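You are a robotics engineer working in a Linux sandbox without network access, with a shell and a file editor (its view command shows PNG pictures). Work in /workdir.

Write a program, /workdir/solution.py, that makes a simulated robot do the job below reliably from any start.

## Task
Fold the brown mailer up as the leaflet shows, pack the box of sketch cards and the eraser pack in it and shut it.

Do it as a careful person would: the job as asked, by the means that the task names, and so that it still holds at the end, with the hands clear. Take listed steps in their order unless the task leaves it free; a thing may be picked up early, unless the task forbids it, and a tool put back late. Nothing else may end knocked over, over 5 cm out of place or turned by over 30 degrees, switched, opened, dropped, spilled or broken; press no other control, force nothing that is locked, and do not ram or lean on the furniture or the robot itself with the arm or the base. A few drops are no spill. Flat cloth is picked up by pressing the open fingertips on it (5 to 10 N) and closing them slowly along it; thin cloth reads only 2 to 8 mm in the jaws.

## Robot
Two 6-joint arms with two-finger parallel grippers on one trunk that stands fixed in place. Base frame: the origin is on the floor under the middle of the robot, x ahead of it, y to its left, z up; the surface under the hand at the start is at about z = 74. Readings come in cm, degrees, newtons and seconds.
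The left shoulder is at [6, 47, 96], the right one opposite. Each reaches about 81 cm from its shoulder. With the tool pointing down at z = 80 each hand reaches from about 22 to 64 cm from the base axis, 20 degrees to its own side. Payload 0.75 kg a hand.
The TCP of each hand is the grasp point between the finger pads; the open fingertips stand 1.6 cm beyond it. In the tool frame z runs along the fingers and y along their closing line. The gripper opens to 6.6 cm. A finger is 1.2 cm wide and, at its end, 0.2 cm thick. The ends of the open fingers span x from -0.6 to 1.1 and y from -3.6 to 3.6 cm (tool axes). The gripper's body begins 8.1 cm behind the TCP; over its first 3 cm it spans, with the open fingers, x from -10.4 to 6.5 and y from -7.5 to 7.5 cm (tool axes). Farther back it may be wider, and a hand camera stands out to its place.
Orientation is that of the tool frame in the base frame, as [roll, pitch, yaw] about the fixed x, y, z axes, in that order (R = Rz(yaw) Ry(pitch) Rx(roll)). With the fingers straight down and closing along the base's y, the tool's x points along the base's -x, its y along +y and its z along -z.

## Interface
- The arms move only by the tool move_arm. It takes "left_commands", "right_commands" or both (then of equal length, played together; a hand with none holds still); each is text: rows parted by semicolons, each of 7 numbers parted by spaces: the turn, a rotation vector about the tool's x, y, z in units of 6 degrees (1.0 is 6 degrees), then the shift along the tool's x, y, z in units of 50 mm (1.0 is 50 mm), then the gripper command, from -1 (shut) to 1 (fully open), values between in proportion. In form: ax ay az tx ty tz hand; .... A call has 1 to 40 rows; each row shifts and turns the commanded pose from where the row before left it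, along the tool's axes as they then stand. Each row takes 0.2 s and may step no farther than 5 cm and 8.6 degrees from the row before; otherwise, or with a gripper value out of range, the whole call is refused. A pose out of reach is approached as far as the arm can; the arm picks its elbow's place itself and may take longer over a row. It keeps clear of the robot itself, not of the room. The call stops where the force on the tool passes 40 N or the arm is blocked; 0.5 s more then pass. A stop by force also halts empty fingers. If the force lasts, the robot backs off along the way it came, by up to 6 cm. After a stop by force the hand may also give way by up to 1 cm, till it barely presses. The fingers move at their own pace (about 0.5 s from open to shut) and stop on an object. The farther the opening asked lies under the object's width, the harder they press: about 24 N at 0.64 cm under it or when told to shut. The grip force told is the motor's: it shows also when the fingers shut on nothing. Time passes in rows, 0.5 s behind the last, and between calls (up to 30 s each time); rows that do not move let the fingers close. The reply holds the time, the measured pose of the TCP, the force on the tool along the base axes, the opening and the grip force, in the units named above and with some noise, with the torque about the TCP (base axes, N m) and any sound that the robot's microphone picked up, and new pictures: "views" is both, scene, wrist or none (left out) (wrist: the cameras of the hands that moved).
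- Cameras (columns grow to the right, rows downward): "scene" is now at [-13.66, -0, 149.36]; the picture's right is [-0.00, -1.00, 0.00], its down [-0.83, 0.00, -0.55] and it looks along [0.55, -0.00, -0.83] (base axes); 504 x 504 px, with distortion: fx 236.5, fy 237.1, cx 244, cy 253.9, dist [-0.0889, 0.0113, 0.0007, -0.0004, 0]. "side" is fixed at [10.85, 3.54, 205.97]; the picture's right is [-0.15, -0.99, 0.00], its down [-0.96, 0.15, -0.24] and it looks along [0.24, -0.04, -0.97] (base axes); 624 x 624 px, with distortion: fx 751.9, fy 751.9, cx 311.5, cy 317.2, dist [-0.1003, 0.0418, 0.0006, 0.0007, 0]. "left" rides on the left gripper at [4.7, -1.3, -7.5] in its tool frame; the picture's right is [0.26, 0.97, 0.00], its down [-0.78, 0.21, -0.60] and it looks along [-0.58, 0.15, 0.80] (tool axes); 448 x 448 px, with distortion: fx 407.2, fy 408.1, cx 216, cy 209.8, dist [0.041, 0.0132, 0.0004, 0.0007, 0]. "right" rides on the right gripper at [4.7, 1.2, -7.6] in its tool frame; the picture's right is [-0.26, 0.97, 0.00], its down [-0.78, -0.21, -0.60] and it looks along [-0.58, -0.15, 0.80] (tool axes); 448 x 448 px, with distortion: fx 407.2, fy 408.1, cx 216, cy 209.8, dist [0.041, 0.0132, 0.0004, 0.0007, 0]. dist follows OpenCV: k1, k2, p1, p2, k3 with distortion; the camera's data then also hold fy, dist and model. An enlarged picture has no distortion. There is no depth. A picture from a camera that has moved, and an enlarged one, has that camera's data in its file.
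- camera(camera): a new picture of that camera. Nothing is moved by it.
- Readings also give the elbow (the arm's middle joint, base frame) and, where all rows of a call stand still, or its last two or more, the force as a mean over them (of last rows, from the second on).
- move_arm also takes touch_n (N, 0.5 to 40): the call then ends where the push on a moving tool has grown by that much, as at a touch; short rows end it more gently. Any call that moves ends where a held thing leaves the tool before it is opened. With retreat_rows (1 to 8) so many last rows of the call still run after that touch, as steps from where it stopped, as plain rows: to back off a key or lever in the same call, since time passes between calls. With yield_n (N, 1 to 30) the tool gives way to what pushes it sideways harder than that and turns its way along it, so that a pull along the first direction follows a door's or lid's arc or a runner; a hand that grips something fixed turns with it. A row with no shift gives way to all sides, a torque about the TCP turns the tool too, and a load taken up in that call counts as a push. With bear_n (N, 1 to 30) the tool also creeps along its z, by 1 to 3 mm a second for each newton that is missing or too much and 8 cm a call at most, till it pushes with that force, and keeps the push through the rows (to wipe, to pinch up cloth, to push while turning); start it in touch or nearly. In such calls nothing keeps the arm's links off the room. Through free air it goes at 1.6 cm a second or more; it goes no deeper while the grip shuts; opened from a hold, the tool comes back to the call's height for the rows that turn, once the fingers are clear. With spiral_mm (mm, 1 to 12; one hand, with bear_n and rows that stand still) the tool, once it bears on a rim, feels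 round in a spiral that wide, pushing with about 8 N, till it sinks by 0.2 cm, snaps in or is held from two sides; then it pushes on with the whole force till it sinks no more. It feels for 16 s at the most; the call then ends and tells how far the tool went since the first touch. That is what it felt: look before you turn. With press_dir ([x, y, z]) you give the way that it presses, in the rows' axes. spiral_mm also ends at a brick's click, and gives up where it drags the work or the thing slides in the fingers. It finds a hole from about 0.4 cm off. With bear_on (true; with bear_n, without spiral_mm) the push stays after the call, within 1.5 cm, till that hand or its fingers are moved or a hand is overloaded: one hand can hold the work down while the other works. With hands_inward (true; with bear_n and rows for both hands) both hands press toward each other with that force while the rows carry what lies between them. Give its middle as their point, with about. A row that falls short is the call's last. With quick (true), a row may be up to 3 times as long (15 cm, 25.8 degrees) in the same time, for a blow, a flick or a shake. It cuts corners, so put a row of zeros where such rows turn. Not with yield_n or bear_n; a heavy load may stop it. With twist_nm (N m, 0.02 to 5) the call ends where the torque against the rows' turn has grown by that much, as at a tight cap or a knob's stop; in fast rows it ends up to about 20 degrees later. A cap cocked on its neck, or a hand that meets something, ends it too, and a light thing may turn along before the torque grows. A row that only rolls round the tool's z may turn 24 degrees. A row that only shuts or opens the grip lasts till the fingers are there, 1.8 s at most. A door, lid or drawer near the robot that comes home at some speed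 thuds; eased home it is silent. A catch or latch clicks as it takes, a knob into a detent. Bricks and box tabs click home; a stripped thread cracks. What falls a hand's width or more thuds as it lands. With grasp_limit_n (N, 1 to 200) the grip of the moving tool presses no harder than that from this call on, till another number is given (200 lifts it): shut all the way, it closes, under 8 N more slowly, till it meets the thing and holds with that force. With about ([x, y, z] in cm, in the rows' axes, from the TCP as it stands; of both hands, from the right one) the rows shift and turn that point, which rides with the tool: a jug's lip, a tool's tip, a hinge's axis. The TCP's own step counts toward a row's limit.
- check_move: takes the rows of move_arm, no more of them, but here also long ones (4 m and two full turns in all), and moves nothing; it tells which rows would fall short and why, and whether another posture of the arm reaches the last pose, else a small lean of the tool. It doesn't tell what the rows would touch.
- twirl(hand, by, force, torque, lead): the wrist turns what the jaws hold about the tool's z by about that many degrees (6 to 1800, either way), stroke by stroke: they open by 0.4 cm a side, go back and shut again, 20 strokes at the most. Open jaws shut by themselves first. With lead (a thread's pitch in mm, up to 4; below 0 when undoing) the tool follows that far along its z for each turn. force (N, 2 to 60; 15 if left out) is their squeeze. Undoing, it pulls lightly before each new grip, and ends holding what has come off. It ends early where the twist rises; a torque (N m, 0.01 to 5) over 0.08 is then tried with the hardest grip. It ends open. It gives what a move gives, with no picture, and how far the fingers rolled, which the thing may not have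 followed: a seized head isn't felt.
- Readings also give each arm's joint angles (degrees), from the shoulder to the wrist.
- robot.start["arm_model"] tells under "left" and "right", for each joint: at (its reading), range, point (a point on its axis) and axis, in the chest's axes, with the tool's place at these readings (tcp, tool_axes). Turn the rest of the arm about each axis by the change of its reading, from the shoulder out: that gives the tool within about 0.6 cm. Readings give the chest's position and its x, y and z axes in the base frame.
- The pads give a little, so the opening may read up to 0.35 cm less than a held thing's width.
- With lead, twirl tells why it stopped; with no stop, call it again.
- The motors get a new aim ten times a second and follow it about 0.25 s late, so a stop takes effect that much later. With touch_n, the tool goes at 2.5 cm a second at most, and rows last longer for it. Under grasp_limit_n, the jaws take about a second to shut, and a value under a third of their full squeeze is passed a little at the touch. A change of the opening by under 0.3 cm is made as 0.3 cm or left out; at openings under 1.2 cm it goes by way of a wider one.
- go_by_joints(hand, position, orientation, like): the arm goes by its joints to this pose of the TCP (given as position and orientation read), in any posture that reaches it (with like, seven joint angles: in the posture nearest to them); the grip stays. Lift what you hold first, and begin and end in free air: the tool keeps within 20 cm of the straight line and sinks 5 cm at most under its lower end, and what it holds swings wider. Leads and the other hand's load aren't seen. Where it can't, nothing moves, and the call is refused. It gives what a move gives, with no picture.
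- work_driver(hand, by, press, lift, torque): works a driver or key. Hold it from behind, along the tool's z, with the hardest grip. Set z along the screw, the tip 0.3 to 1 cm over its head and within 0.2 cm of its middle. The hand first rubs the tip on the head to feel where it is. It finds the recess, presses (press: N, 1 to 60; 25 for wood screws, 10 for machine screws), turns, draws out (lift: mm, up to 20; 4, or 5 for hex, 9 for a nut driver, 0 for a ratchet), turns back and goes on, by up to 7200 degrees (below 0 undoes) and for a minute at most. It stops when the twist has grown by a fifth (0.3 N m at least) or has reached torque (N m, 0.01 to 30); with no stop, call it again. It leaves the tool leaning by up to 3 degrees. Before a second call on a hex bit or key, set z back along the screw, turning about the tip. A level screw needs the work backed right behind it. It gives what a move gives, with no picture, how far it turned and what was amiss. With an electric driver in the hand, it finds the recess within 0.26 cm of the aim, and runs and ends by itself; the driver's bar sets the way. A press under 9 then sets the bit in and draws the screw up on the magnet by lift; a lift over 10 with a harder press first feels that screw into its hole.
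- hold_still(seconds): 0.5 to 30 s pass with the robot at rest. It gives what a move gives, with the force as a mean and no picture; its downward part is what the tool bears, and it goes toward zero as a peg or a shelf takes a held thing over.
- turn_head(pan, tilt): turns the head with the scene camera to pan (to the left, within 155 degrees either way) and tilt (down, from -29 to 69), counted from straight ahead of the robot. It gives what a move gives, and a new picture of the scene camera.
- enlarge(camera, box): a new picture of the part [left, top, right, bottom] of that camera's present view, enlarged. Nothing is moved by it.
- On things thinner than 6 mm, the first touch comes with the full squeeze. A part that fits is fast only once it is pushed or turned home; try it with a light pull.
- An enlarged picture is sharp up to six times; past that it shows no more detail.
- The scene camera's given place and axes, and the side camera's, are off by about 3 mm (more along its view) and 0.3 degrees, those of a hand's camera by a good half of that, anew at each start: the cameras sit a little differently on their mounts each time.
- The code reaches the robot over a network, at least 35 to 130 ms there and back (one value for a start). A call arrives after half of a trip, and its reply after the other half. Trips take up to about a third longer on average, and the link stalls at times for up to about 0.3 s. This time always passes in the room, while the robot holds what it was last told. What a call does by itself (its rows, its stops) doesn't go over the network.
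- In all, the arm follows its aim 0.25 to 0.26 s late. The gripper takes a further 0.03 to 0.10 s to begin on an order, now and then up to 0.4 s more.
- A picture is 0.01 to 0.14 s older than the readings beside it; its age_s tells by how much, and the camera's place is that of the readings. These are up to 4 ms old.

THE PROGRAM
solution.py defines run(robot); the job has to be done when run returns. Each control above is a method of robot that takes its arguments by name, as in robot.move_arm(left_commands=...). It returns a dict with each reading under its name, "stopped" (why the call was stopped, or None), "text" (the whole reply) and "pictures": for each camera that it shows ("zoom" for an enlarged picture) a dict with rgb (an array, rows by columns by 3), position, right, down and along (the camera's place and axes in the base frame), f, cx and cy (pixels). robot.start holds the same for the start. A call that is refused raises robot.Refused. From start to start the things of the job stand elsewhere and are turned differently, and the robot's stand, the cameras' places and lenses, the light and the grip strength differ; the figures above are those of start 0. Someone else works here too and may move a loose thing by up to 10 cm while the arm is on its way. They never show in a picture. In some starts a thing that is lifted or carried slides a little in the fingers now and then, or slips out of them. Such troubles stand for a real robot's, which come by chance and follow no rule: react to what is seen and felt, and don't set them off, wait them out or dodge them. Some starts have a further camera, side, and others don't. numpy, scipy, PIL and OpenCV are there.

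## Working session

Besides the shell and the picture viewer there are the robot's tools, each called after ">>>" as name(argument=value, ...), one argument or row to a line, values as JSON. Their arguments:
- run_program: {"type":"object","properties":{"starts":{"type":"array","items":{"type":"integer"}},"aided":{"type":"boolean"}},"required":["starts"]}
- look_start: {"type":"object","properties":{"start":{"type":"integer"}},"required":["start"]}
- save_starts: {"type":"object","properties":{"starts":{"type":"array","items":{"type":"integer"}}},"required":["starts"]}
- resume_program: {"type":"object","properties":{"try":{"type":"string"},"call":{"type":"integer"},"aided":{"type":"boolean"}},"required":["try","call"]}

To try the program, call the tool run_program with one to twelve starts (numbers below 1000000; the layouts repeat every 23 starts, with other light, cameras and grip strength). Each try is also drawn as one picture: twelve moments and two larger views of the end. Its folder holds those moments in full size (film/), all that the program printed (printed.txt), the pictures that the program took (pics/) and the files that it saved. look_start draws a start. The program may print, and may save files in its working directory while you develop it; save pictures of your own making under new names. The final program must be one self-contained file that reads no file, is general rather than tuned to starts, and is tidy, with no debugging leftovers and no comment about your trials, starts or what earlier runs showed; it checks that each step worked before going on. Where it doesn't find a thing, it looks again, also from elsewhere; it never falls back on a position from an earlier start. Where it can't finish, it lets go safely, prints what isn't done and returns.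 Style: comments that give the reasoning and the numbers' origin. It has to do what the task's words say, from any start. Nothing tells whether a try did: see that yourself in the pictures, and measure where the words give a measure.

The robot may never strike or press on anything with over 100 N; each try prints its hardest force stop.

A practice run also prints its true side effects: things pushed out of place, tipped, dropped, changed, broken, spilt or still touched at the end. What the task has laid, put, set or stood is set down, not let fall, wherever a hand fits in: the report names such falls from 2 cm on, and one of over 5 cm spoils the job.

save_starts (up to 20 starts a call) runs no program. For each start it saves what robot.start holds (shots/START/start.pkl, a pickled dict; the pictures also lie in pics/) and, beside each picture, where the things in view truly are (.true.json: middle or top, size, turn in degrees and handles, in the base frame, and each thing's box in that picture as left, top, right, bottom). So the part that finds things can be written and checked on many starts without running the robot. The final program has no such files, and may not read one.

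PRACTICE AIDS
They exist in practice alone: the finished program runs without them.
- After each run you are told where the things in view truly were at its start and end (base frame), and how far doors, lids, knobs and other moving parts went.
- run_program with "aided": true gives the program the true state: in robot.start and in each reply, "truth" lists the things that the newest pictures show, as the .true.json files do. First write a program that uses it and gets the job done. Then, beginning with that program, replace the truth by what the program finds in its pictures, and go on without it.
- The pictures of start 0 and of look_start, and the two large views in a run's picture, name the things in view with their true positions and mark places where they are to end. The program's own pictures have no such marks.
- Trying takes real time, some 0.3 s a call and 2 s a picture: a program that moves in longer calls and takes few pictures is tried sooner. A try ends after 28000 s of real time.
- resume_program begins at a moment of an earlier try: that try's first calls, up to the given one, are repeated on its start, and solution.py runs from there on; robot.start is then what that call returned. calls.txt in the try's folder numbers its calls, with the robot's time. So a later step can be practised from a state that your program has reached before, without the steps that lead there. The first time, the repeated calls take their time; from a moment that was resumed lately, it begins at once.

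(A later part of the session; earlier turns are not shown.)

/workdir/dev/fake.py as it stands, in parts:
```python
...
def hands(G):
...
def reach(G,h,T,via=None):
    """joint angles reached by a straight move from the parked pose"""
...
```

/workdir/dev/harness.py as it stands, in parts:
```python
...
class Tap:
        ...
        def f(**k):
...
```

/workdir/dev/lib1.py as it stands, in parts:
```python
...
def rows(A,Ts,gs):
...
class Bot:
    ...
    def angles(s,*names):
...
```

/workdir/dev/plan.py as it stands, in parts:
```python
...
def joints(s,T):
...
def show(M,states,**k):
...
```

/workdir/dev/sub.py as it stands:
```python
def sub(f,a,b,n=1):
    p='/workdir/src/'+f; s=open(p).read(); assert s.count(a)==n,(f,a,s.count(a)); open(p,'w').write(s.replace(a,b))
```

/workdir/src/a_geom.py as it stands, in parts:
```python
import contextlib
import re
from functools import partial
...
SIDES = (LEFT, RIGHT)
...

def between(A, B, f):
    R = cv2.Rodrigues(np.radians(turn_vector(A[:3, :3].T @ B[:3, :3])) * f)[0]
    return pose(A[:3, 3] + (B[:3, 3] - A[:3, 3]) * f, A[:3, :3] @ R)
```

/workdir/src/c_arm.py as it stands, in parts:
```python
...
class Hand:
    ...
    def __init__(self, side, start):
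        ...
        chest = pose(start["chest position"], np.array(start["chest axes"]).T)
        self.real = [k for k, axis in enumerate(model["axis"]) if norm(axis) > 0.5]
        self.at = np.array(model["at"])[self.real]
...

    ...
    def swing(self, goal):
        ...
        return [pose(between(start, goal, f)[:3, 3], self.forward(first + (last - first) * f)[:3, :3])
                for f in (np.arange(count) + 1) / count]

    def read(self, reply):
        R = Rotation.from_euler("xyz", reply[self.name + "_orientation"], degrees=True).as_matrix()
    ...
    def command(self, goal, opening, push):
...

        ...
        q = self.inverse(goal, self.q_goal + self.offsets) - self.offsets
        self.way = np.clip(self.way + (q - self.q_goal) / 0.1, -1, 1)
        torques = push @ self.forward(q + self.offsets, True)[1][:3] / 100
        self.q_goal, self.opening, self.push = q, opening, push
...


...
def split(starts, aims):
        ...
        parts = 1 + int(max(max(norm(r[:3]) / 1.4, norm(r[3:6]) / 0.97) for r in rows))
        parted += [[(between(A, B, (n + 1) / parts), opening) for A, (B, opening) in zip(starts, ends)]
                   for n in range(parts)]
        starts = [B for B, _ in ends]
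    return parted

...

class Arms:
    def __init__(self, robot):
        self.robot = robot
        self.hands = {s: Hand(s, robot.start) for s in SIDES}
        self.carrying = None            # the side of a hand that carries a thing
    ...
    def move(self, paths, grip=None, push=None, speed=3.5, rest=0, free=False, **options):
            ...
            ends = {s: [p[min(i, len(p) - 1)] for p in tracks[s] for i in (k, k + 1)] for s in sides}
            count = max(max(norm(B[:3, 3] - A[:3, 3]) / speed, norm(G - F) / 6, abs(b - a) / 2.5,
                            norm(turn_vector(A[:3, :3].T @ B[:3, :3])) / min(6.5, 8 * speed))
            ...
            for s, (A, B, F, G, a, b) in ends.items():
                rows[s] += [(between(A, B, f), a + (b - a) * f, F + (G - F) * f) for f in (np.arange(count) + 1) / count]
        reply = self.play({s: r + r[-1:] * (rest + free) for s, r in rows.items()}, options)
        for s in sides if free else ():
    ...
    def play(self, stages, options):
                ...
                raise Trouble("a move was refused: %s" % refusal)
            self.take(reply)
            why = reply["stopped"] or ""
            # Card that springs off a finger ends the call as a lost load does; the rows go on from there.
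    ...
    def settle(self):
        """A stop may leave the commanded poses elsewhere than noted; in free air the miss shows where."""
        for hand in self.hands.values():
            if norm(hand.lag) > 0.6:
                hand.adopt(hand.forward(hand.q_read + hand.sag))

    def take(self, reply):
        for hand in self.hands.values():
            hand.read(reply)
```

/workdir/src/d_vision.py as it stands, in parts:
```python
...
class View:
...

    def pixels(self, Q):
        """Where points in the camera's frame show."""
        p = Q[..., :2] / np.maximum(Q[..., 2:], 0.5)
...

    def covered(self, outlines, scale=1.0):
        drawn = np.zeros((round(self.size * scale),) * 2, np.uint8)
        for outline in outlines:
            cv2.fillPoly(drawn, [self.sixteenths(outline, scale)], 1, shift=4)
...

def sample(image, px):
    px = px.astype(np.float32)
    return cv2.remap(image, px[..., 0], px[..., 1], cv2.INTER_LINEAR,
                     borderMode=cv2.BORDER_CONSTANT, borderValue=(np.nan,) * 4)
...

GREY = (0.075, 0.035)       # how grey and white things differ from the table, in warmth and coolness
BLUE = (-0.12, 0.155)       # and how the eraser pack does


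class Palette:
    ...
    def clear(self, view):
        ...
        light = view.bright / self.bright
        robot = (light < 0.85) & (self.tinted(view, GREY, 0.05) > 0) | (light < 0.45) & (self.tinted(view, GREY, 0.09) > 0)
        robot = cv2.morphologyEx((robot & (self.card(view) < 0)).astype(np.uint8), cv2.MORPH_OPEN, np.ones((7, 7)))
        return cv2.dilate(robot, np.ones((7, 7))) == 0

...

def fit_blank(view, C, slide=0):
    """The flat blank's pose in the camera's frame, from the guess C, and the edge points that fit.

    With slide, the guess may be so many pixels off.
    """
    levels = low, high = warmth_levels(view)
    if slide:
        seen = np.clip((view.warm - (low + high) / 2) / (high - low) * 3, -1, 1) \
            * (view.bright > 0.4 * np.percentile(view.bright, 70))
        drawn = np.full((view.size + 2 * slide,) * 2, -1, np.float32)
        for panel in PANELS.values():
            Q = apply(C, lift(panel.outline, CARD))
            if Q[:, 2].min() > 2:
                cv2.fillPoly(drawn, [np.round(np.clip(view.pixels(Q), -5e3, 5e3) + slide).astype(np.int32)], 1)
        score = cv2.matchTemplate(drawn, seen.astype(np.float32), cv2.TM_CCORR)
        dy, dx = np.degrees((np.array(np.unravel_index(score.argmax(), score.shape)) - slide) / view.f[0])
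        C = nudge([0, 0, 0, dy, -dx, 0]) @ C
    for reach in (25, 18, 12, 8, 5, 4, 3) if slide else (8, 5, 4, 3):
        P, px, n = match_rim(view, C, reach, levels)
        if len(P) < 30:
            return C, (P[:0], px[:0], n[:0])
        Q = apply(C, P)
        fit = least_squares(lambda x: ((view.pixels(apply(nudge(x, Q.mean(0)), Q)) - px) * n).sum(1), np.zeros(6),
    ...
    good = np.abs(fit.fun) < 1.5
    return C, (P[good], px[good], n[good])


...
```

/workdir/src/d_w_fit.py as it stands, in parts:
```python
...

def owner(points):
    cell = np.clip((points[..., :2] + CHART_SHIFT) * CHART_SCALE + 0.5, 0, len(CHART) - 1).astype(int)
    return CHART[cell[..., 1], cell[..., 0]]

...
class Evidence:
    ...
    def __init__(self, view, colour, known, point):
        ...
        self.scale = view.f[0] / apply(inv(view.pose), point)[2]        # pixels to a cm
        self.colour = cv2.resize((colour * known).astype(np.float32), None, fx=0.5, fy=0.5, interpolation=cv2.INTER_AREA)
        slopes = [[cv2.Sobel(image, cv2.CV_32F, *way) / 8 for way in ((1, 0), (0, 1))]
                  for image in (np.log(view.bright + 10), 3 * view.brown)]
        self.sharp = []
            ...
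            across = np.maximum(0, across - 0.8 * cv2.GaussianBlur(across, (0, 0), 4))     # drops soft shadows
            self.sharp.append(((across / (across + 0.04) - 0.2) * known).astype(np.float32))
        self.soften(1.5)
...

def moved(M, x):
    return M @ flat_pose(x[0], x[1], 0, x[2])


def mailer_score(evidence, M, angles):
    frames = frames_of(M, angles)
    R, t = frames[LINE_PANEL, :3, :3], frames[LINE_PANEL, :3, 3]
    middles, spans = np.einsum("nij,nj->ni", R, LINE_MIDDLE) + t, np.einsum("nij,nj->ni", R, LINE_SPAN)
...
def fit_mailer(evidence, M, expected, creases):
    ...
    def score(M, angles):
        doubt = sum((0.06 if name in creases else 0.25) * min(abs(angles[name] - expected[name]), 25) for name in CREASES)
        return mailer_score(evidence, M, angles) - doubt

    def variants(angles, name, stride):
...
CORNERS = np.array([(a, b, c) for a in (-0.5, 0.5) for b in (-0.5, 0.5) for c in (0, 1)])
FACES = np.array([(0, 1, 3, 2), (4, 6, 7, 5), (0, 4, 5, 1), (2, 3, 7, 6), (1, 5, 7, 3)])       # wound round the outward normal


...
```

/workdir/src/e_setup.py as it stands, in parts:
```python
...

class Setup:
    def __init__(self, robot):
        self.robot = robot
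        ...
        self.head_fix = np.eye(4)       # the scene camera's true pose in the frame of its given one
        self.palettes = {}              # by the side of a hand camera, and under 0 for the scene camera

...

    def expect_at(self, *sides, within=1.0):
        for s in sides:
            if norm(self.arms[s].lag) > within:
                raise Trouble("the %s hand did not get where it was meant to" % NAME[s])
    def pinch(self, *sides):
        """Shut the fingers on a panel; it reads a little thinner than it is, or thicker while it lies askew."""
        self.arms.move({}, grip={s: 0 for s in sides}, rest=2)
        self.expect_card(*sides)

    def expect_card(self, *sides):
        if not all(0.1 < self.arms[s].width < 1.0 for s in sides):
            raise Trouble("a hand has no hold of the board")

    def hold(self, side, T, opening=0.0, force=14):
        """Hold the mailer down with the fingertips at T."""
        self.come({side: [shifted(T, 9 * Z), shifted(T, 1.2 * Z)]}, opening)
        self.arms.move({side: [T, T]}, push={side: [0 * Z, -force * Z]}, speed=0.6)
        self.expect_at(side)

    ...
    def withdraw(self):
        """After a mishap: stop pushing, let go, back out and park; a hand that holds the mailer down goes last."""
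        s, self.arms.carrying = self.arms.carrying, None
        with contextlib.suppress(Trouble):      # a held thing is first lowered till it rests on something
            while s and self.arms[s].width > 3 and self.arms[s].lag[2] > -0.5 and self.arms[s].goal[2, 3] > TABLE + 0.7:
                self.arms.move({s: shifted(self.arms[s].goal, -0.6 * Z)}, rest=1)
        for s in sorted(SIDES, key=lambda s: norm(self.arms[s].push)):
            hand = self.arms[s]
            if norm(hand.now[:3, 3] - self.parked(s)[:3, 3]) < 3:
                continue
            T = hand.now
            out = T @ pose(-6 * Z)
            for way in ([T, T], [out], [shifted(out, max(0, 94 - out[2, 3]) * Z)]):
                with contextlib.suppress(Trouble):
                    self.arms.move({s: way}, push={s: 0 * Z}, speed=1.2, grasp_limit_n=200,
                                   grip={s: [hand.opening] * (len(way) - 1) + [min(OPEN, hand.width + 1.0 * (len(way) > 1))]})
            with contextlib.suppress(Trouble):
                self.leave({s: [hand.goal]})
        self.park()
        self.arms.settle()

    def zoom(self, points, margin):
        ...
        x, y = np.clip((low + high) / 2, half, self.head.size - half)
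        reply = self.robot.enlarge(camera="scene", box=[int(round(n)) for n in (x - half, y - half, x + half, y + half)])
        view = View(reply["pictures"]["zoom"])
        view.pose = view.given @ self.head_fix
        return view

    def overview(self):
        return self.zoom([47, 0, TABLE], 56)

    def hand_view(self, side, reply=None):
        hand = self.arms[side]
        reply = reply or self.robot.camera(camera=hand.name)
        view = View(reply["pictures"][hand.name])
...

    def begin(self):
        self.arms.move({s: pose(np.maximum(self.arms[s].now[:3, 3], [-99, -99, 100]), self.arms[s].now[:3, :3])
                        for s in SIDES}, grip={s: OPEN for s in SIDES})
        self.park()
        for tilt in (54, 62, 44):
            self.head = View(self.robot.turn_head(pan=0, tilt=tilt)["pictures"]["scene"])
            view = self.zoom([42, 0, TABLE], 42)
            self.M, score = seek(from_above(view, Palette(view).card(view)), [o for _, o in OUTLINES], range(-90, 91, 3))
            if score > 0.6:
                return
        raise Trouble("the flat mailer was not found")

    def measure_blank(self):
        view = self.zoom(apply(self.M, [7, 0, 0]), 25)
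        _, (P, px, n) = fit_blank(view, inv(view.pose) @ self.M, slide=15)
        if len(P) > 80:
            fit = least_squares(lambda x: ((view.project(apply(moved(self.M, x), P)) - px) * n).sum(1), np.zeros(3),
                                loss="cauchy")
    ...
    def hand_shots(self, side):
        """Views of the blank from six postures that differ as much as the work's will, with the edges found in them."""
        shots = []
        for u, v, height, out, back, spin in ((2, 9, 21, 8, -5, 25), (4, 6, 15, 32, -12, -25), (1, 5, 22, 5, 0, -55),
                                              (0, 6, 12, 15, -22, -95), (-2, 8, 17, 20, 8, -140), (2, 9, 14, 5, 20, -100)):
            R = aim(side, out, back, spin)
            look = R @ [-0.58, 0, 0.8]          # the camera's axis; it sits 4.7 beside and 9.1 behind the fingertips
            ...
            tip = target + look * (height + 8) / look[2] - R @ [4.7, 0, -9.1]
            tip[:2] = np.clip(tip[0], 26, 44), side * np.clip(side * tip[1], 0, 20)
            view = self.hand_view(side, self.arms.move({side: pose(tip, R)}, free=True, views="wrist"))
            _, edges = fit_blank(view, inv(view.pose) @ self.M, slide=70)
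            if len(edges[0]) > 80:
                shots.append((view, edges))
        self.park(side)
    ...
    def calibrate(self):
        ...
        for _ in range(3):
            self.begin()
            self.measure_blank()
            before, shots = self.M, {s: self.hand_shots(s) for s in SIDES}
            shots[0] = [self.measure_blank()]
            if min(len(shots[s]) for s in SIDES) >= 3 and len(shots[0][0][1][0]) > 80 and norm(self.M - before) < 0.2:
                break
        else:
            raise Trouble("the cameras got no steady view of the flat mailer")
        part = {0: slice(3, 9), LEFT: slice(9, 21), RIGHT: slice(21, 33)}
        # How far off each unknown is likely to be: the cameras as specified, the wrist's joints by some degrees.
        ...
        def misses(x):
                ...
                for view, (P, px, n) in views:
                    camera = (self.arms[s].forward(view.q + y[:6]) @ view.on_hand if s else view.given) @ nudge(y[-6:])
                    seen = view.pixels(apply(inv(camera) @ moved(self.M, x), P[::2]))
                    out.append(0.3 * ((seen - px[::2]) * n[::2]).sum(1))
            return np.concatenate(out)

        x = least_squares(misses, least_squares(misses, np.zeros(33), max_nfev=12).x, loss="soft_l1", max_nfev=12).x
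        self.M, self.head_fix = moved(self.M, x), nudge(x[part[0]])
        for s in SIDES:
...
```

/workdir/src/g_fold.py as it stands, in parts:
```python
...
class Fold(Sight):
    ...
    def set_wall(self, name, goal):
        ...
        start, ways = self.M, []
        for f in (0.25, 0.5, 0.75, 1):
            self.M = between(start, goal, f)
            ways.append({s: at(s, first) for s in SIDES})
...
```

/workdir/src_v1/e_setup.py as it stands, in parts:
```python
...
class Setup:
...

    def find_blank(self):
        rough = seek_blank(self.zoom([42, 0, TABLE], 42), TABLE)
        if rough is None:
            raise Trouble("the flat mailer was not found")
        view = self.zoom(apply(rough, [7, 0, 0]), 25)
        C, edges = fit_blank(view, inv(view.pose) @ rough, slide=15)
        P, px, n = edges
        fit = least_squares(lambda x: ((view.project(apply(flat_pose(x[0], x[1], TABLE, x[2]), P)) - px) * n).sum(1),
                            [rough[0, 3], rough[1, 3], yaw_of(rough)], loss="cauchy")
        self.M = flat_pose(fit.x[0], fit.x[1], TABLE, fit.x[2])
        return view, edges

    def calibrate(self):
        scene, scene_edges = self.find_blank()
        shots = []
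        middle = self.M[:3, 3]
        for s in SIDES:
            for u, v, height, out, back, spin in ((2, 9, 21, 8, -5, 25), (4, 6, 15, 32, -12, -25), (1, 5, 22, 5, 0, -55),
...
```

```bash
cd /workdir; cp -r src /tmp/src_before_tidy; python3 - <<'EOF'
exec(open('/workdir/dev/sub.py').read())
# ---- header
sub('a_geom.py','import contextlib\n','''"""Fold the brown mailer as its leaflet shows, pack the sketch cards and the eraser pack, and shut it.

The program keeps a model of the mailer: its pose on the table and the angle of each crease. Every
motion is worked out from that model, and after every step the model is fitted to a new picture; a
step is repeated till the picture shows it done. The arms and cameras are first calibrated on the
flat blank. Heights, leans and grips of the hands are chosen so that the hand's body, its cameras and
its wrist clear the table and the other panels, within the ranges of the joints.
"""

import contextlib
''')
# ---- arm
sub('c_arm.py','''                rows[s] += [(between(A, B, f), a + (b - a) * f, F + (G - F) * f) for f in (np.arange(count) + 1) / count]
''','''                rows[s] += [(between(A, B, f), a + (b - a) * f, F + (G - F) * f) for f in shares(count)]
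''')
sub('c_arm.py','''                for f in (np.arange(count) + 1) / count]

    def read''','''                for f in shares(count)]

    def read''')
sub('c_arm.py','''        parted += [[(between(A, B, (n + 1) / parts), opening) for A, (B, opening) in zip(starts, ends)]
                   for n in range(parts)]
''','''        parted += [[(between(A, B, f), opening) for A, (B, opening) in zip(starts, ends)] for f in shares(parts)]
''')
sub('c_arm.py','''        for f in (0.25, 0.5, 0.75, 1):
            q = self''','''        for f in shares(4):
            q = self''')
sub('c_arm.py','''            count = max(max(norm(B[:3, 3]''','''            # A row takes at most 6 N more push, 2.5 cm of the jaws' way (their own pace) and 6.5 degrees of turn.
            count = max(max(norm(B[:3, 3]''')
sub('c_arm.py','''            self.take(reply)
''','''            for hand in self.hands.values():
                hand.read(reply)
''')
sub('c_arm.py','''
    def take(self, reply):
        for hand in self.hands.values():
            hand.read(reply)
''','')
sub('c_arm.py','''        self.way = np.clip(self.way + (q - self.q_goal) / 0.1, -1, 1)
''','''        self.way = np.clip(self.way + (q - self.q_goal) / 0.1, -1, 1)       # the way each joint last turned
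''')
sub('c_arm.py','''        self.real = [k for k, axis''','''        # The model lists seven joints, of which one has no axis.
        self.real = [k for k, axis''')
sub('c_arm.py','''class Arms:
''','''class Arms:
    """Both arms, moved together."""

''')
sub('a_geom.py','''def between(A, B, f):
''','''def shares(count):
    """The ends of count equal parts of the way from 0 to 1."""
    return (np.arange(count) + 1) / count


def between(A, B, f):
''')
sub('g_fold.py','''        for f in (0.25, 0.5, 0.75, 1):
            self.M''','''        for f in shares(4):
            self.M''')
# ---- vision
sub('d_vision.py','''        robot = (light < 0.85) & (self.tinted(view, GREY, 0.05) > 0) | (light < 0.45) & (self.tinted(view, GREY, 0.09) > 0)
''','''        robot = (light < 0.85) & (self.tinted(view, GREY, 0.05) > 0)
        robot |= (light < 0.45) & (self.tinted(view, GREY, 0.09) > 0)       # in the dark, colours are less sure
''')
sub('d_vision.py','''    def pixels(self, Q):
        """Where points in the camera's frame show."""''','''    def pixels(self, Q):
        """Where points in the camera's frame show, by OpenCV's lens model."""''')
sub('d_vision.py','''    def covered(self, outlines, scale=1.0):
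''','''    def covered(self, outlines, scale=1.0):
        """A mask of the pixels that lie within some outlines in space."""
''')
sub('d_vision.py','''def sample(image, px):
''','''def sample(image, px):
    """The image's values at some pixels; NaN outside it."""
''')
sub('d_vision.py','''GREY = (0.075, 0.035)       # how grey and white things differ from the table, in warmth and coolness
BLUE = (-0.12, 0.155)       # and how the eraser pack does
''','''# How things differ from the table in warmth and coolness, as read off pictures of them.
GREY = (0.075, 0.035)       # all that is grey or white: the robot, the leaflet, the box of cards
BLUE = (-0.12, 0.155)       # the eraser pack
''')
sub('d_vision.py','''    for reach in (25, 18, 12, 8, 5, 4, 3) if slide else (8, 5, 4, 3):
''','''    for reach in (25, 18, 12, 8, 5, 4, 3):
''')
sub('d_vision.py','''def fit_blank(view, C, slide=0):
    """The flat blank's pose in the camera's frame, from the guess C, and the edge points that fit.

    With slide, the guess may be so many pixels off.
    """
    levels = low, high = warmth_levels(view)
    if slide:
        seen = np.clip((view.warm - (low + high) / 2) / (high - low) * 3, -1, 1) \\
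            * (view.bright > 0.4 * np.percentile(view.bright, 70))
        drawn = np.full((view.size + 2 * slide,) * 2, -1, np.float32)
        for panel in PANELS.values():
            Q = apply(C, lift(panel.outline, CARD))
            if Q[:, 2].min() > 2:
                cv2.fillPoly(drawn, [np.round(np.clip(view.pixels(Q), -5e3, 5e3) + slide).astype(np.int32)], 1)
        score = cv2.matchTemplate(drawn, seen.astype(np.float32), cv2.TM_CCORR)
        dy, dx = np.degrees((np.array(np.unravel_index(score.argmax(), score.shape)) - slide) / view.f[0])
        C = nudge([0, 0, 0, dy, -dx, 0]) @ C
''','''def blank_edges(view, M, slide):
    """The edge points of the flat blank in a view, as match_rim gives them, from a guess M of its pose.

    The guess may be slide pixels off: its outline is first slid over the picture, then fitted ever closer.
    """
    C = inv(view.pose) @ M
    levels = low, high = warmth_levels(view)
    seen = np.clip((view.warm - (low + high) / 2) / (high - low) * 3, -1, 1) \\
        * (view.bright > 0.4 * np.percentile(view.bright, 70))
    drawn = np.full((view.size + 2 * slide,) * 2, -1, np.float32)
    for panel in PANELS.values():
        Q = apply(C, lift(panel.outline, CARD))
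        if Q[:, 2].min() > 2:
            cv2.fillPoly(drawn, [np.round(np.clip(view.pixels(Q), -5e3, 5e3) + slide).astype(np.int32)], 1)
    score = cv2.matchTemplate(drawn, seen.astype(np.float32), cv2.TM_CCORR)
    dy, dx = np.degrees((np.array(np.unravel_index(score.argmax(), score.shape)) - slide) / view.f[0])
    C = nudge([0, 0, 0, dy, -dx, 0]) @ C
''')
sub('d_vision.py','''            return C, (P[:0], px[:0], n[:0])
''','''            return P[:0], px[:0], n[:0]
''')
sub('d_vision.py','''    return C, (P[good], px[good], n[good])
''','''    return P[good], px[good], n[good]
''')
sub('e_setup.py','''        _, (P, px, n) = fit_blank(view, inv(view.pose) @ self.M, slide=15)
''','''        P, px, n = blank_edges(view, self.M, slide=15)
''')
sub('e_setup.py','''            _, edges = fit_blank(view, inv(view.pose) @ self.M, slide=70)
            if len(edges[0]) > 80:
''','''            edges = blank_edges(view, self.M, slide=70)         # a hand may truly stand 10 degrees off its reading
            if len(edges[0]) > ENOUGH_EDGE:
''')
sub('e_setup.py','''        if len(P) > 80:
''','''        if len(P) > ENOUGH_EDGE:
''')
sub('e_setup.py','''            before, shots = self.M, {s: self.hand_shots(s) for s in SIDES}
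            shots[0] = [self.measure_blank()]
            if min(len(shots[s]) for s in SIDES) >= 3 and len(shots[0][0][1][0]) > 80 and norm(self.M - before) < 0.2:
                break
''','''            before, shots = self.M, {s: self.hand_shots(s) for s in SIDES}
            view, edges = self.measure_blank()
            shots[HEAD] = [(view, edges)]
            unmoved = len(edges[0]) > ENOUGH_EDGE and norm(self.M - before) < 0.2
            if unmoved and min(len(shots[s]) for s in SIDES) >= 3:
                break
''')
sub('e_setup.py','''        part = {0: slice(3, 9),''','''        # The unknowns: the blank's pose, the scene camera's, and for each arm six offsets and its camera's pose.
        part = {HEAD: slice(3, 9),''')
sub('e_setup.py','''                    camera = (self.arms[s].forward(view.q + y[:6]) @ view.on_hand if s else view.given) @ nudge(y[-6:])
                    seen = view.pixels(apply(inv(camera) @ moved(self.M, x), P[::2]))
                    out.append(0.3 * ((seen - px[::2]) * n[::2]).sum(1))
''','''                    camera = view.given if s == HEAD else self.arms[s].forward(view.q + y[:6]) @ view.on_hand
                    seen = view.pixels(apply(inv(camera @ nudge(y[-6:])) @ moved(self.M, x), P[::2]))
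                    out.append(0.3 * ((seen - px[::2]) * n[::2]).sum(1))        # neighbours share their errors
''')
sub('e_setup.py','nudge(x[part[0]])','nudge(x[part[HEAD]])')
sub('e_setup.py','''class Setup:
''','''HEAD = 0                # stands for the scene camera, as a side does for a hand's camera
ENOUGH_EDGE = 80        # points on the blank's edge that make a view worth using: some 28 cm of it


class Setup:
    """What is known of the robot and the mailer, and the motions that all steps share."""

''')
sub('e_setup.py','''# by the side of a hand camera, and under 0 for the scene camera''','''# by camera''')
sub('e_setup.py','''    def expect_at(self, *sides, within=1.0):
''','''    def expect_at(self, *sides, within=1.0):
        """In free air a hand ends within 4 mm of its goal; one that is much farther off has met something."""
''')
sub('e_setup.py','''        """Shut the fingers on a panel; it reads a little thinner than it is, or thicker while it lies askew."""
''','''        """Shut the fingers on a panel."""
''')
sub('e_setup.py','''    def expect_card(self, *sides):
''','''    def expect_card(self, *sides):
        """The board reads a little thinner than it is, or thicker while it lies askew; empty fingers read 0."""
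''')
sub('e_setup.py','''    def hold(self, side, T, opening=0.0, force=14):
        """Hold the mailer down with the fingertips at T."""
        self.come({side: [shifted(T, 9 * Z), shifted(T, 1.2 * Z)]}, opening)
        self.arms.move({side: [T, T]}, push={side: [0 * Z, -force * Z]}, speed=0.6)
''','''    def hold(self, side, T, opening=0.0):
        """Hold the mailer down with the fingertips at T; the friction of 14 N outweighs what folding takes."""
        self.come({side: [shifted(T, 9 * Z), shifted(T, 1.2 * Z)]}, opening)
        self.arms.move({side: [T, T]}, push={side: [0 * Z, -14 * Z]}, speed=0.6)
''')
sub('e_setup.py','''        s, self.arms.carrying = self.arms.carrying, None
        with contextlib.suppress(Trouble):      # a held thing is first lowered till it rests on something
            while s and self.arms[s].width > 3 and self.arms[s].lag[2] > -0.5 and self.arms[s].goal[2, 3] > TABLE + 0.7:
                self.arms.move({s: shifted(self.arms[s].goal, -0.6 * Z)}, rest=1)
        for s in sorted(SIDES, key=lambda s: norm(self.arms[s].push)):
            hand = self.arms[s]
            if norm(hand.now[:3, 3] - self.parked(s)[:3, 3]) < 3:
                continue
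            T = hand.now
            out = T @ pose(-6 * Z)
            for way in ([T, T], [out], [shifted(out, max(0, 94 - out[2, 3]) * Z)]):
                with contextlib.suppress(Trouble):
                    self.arms.move({s: way}, push={s: 0 * Z}, speed=1.2, grasp_limit_n=200,
                                   grip={s: [hand.opening] * (len(way) - 1) + [min(OPEN, hand.width + 1.0 * (len(way) > 1))]})
            with contextlib.suppress(Trouble):
                self.leave({s: [hand.goal]})
        self.park()
        self.arms.settle()
''','''        if self.arms.carrying:
            with contextlib.suppress(Trouble):
                self.lower_load()
        for s in sorted(SIDES, key=lambda s: norm(self.arms[s].push)):
            hand = self.arms[s]
            if norm(hand.now[:3, 3] - self.parked(s)[:3, 3]) < 3:
                continue
            T, loose = hand.now, min(OPEN, hand.width + 1)
            out = T @ pose(-6 * Z)
            up = shifted(out, max(0, TABLE + 20 - out[2, 3]) * Z)       # over the open lid
            for way, grip in (([T, T], [hand.opening, loose]), (out, loose), (up, loose)):
                with contextlib.suppress(Trouble):
                    self.arms.move({s: way}, grip={s: grip}, push={s: 0 * Z}, speed=1.2, grasp_limit_n=200)
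            with contextlib.suppress(Trouble):
                self.leave({s: [hand.goal]})
        self.park()
        self.arms.settle()

    def lower_load(self):
        """Lower a carried thing till it rests on something, unless it has left the fingers."""
        hand, self.arms.carrying = self.arms[self.arms.carrying], None
        while hand.width > 3 and hand.lag[2] > -0.5 and hand.goal[2, 3] > TABLE + 0.7:
            self.arms.move({hand.side: shifted(hand.goal, -0.6 * Z)}, rest=1)
''')
sub('e_setup.py','''        reply = self.robot.enlarge(camera="scene", box=[int(round(n)) for n in (x - half, y - half, x + half, y + half)])
        view = View(reply["pictures"]["zoom"])
''','''        box = [int(round(n)) for n in (x - half, y - half, x + half, y + half)]
        view = View(self.robot.enlarge(camera="scene", box=box)["pictures"]["zoom"])
''')
sub('e_setup.py','''    def overview(self):
''','''    def overview(self):
        """A picture of all the table that the hands can reach."""
''')
sub('e_setup.py','''    def hand_view(self, side, reply=None):
''','''    def hand_view(self, side, reply=None):
        """The picture of a hand's camera from a reply, or a new one, with the camera's true pose."""
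''')
sub('e_setup.py','''    def begin(self):
        self.arms.move({s: pose(np.maximum(self.arms[s].now[:3, 3], [-99, -99, 100]), self.arms[s].now[:3, :3])
                        for s in SIDES}, grip={s: OPEN for s in SIDES})
        self.park()
        for tilt in (54, 62, 44):
            self.head = View(self.robot.turn_head(pan=0, tilt=tilt)["pictures"]["scene"])
            view = self.zoom([42, 0, TABLE], 42)
            self.M, score = seek(from_above(view, Palette(view).card(view)), [o for _, o in OUTLINES], range(-90, 91, 3))
            if score > 0.6:
                return
        raise Trouble("the flat mailer was not found")

    def measure_blank(self):
''','''    def find_blank(self):
        """Clear the view and seek the flat blank's outline; where it is not seen, turn the head and look wider."""
        self.arms.move({s: shifted(self.arms[s].now, max(0, TABLE + 26 - self.arms[s].now[2, 3]) * Z) for s in SIDES},
                       grip={s: OPEN for s in SIDES})
        self.park()
        for tilt, margin in ((54, 42), (62, 56), (44, 56)):
            self.head = View(self.robot.turn_head(pan=0, tilt=tilt)["pictures"]["scene"])
            view = self.zoom([42, 0, TABLE], margin)
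            card = from_above(view, Palette(view).card(view))
            self.M, score = seek(card, [outline for _, outline in OUTLINES], range(-90, 91, 3))
            if score > 0.6:
                return
        raise Trouble("the flat mailer was not found")

    def measure_blank(self):
        """Refine the flat blank's pose in a scene picture; returns the view and the edges found in it."""
''')
sub('e_setup.py','''            self.begin()
''','''            self.find_blank()
''')
sub('e_setup.py','''        """Views of the blank from six postures that differ as much as the work's will, with the edges found in them."""
        shots = []
        for u, v, height, out, back, spin in ((2, 9, 21, 8, -5, 25), (4, 6, 15, 32, -12, -25), (1, 5, 22, 5, 0, -55),
                                              (0, 6, 12, 15, -22, -95), (-2, 8, 17, 20, 8, -140), (2, 9, 14, 5, 20, -100)):
''','''        """Views of the blank, with its edges in them, from six postures that differ as much as the work's will."""
        shots = []
        for u, v, height, out, back, spin in (
                (2, 9, 21, 8, -5, 25), (4, 6, 15, 32, -12, -25), (1, 5, 22, 5, 0, -55),
                (0, 6, 12, 15, -22, -95), (-2, 8, 17, 20, 8, -140), (2, 9, 14, 5, 20, -100)):
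''')
sub('e_setup.py','''            tip[:2] = np.clip(tip[0], 26, 44), side * np.clip(side * tip[1], 0, 20)
''','''            tip[:2] = np.clip(tip[0], 26, 44), side * np.clip(side * tip[1], 0, 20)     # short of the easel
''')
# ---- fit
sub('d_w_fit.py','''        self.colour = cv2.resize((colour * known).astype(np.float32), None, fx=0.5, fy=0.5, interpolation=cv2.INTER_AREA)
''','''        self.colour = cv2.resize((colour * known).astype(np.float32), None, fx=0.5, fy=0.5,
                                 interpolation=cv2.INTER_AREA)
''')
sub('d_w_fit.py','''            self.sharp.append(((across''','''            # An edge counts up to 0.8, and a line drawn where there is none costs 0.2.
            self.sharp.append(((across''')
sub('d_w_fit.py','''        doubt = sum((0.06 if name in creases else 0.25) * min(abs(angles[name] - expected[name]), 25) for name in CREASES)
        return mailer_score(evidence, M, angles) - doubt
''','''        """Where the picture cannot tell, as for a hidden panel, the expected angle wins."""
        doubts = [(0.06 if name in creases else 0.25) * min(abs(angles[name] - expected[name]), 25) for name in CREASES]
        return mailer_score(evidence, M, angles) - sum(doubts)
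''')
sub('d_w_fit.py','''FACES = np.array([(0, 1, 3, 2), (4, 6, 7, 5), (0, 4, 5, 1), (2, 3, 7, 6), (1, 5, 7, 3)])       # wound round the outward normal
''','''# A box's four sides and its top, each wound round its outward normal.
FACES = np.array([(0, 1, 3, 2), (4, 6, 7, 5), (0, 4, 5, 1), (2, 3, 7, 6), (1, 5, 7, 3)])
''')
sub('d_w_fit.py','''def owner(points):
''','''def owner(points):
    """The number of the panel that each point of the flat blank belongs to."""
''')
sub('d_w_fit.py','''def mailer_score(evidence, M, angles):
''','''def mailer_score(evidence, M, angles):
    """How well the lines of the model that face the camera, and its area, agree with the picture."""
''')
sub('d_w_fit.py','''def moved(M, x):
''','''def moved(M, x):
    """The pose M, slid by x[0] and x[1] along its own axes and turned by x[2]."""
''')
EOF
grep -n "palettes\[0\]" src/*.py dev/*.py | cut -c1-120
```

```text
src/f_sight.py:35:        view, palette = self.overview(), self.palettes[0]
src/f_sight.py:63:        view, palette = self.zoom(np.vstack(outlines_of(frames_of(M, angles))), margin), self.palettes
src/f_sight.py:68:        view, palette = evidence.view, self.palettes[0]
src/f_sight.py:100:        palette = self.palettes[0]
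```

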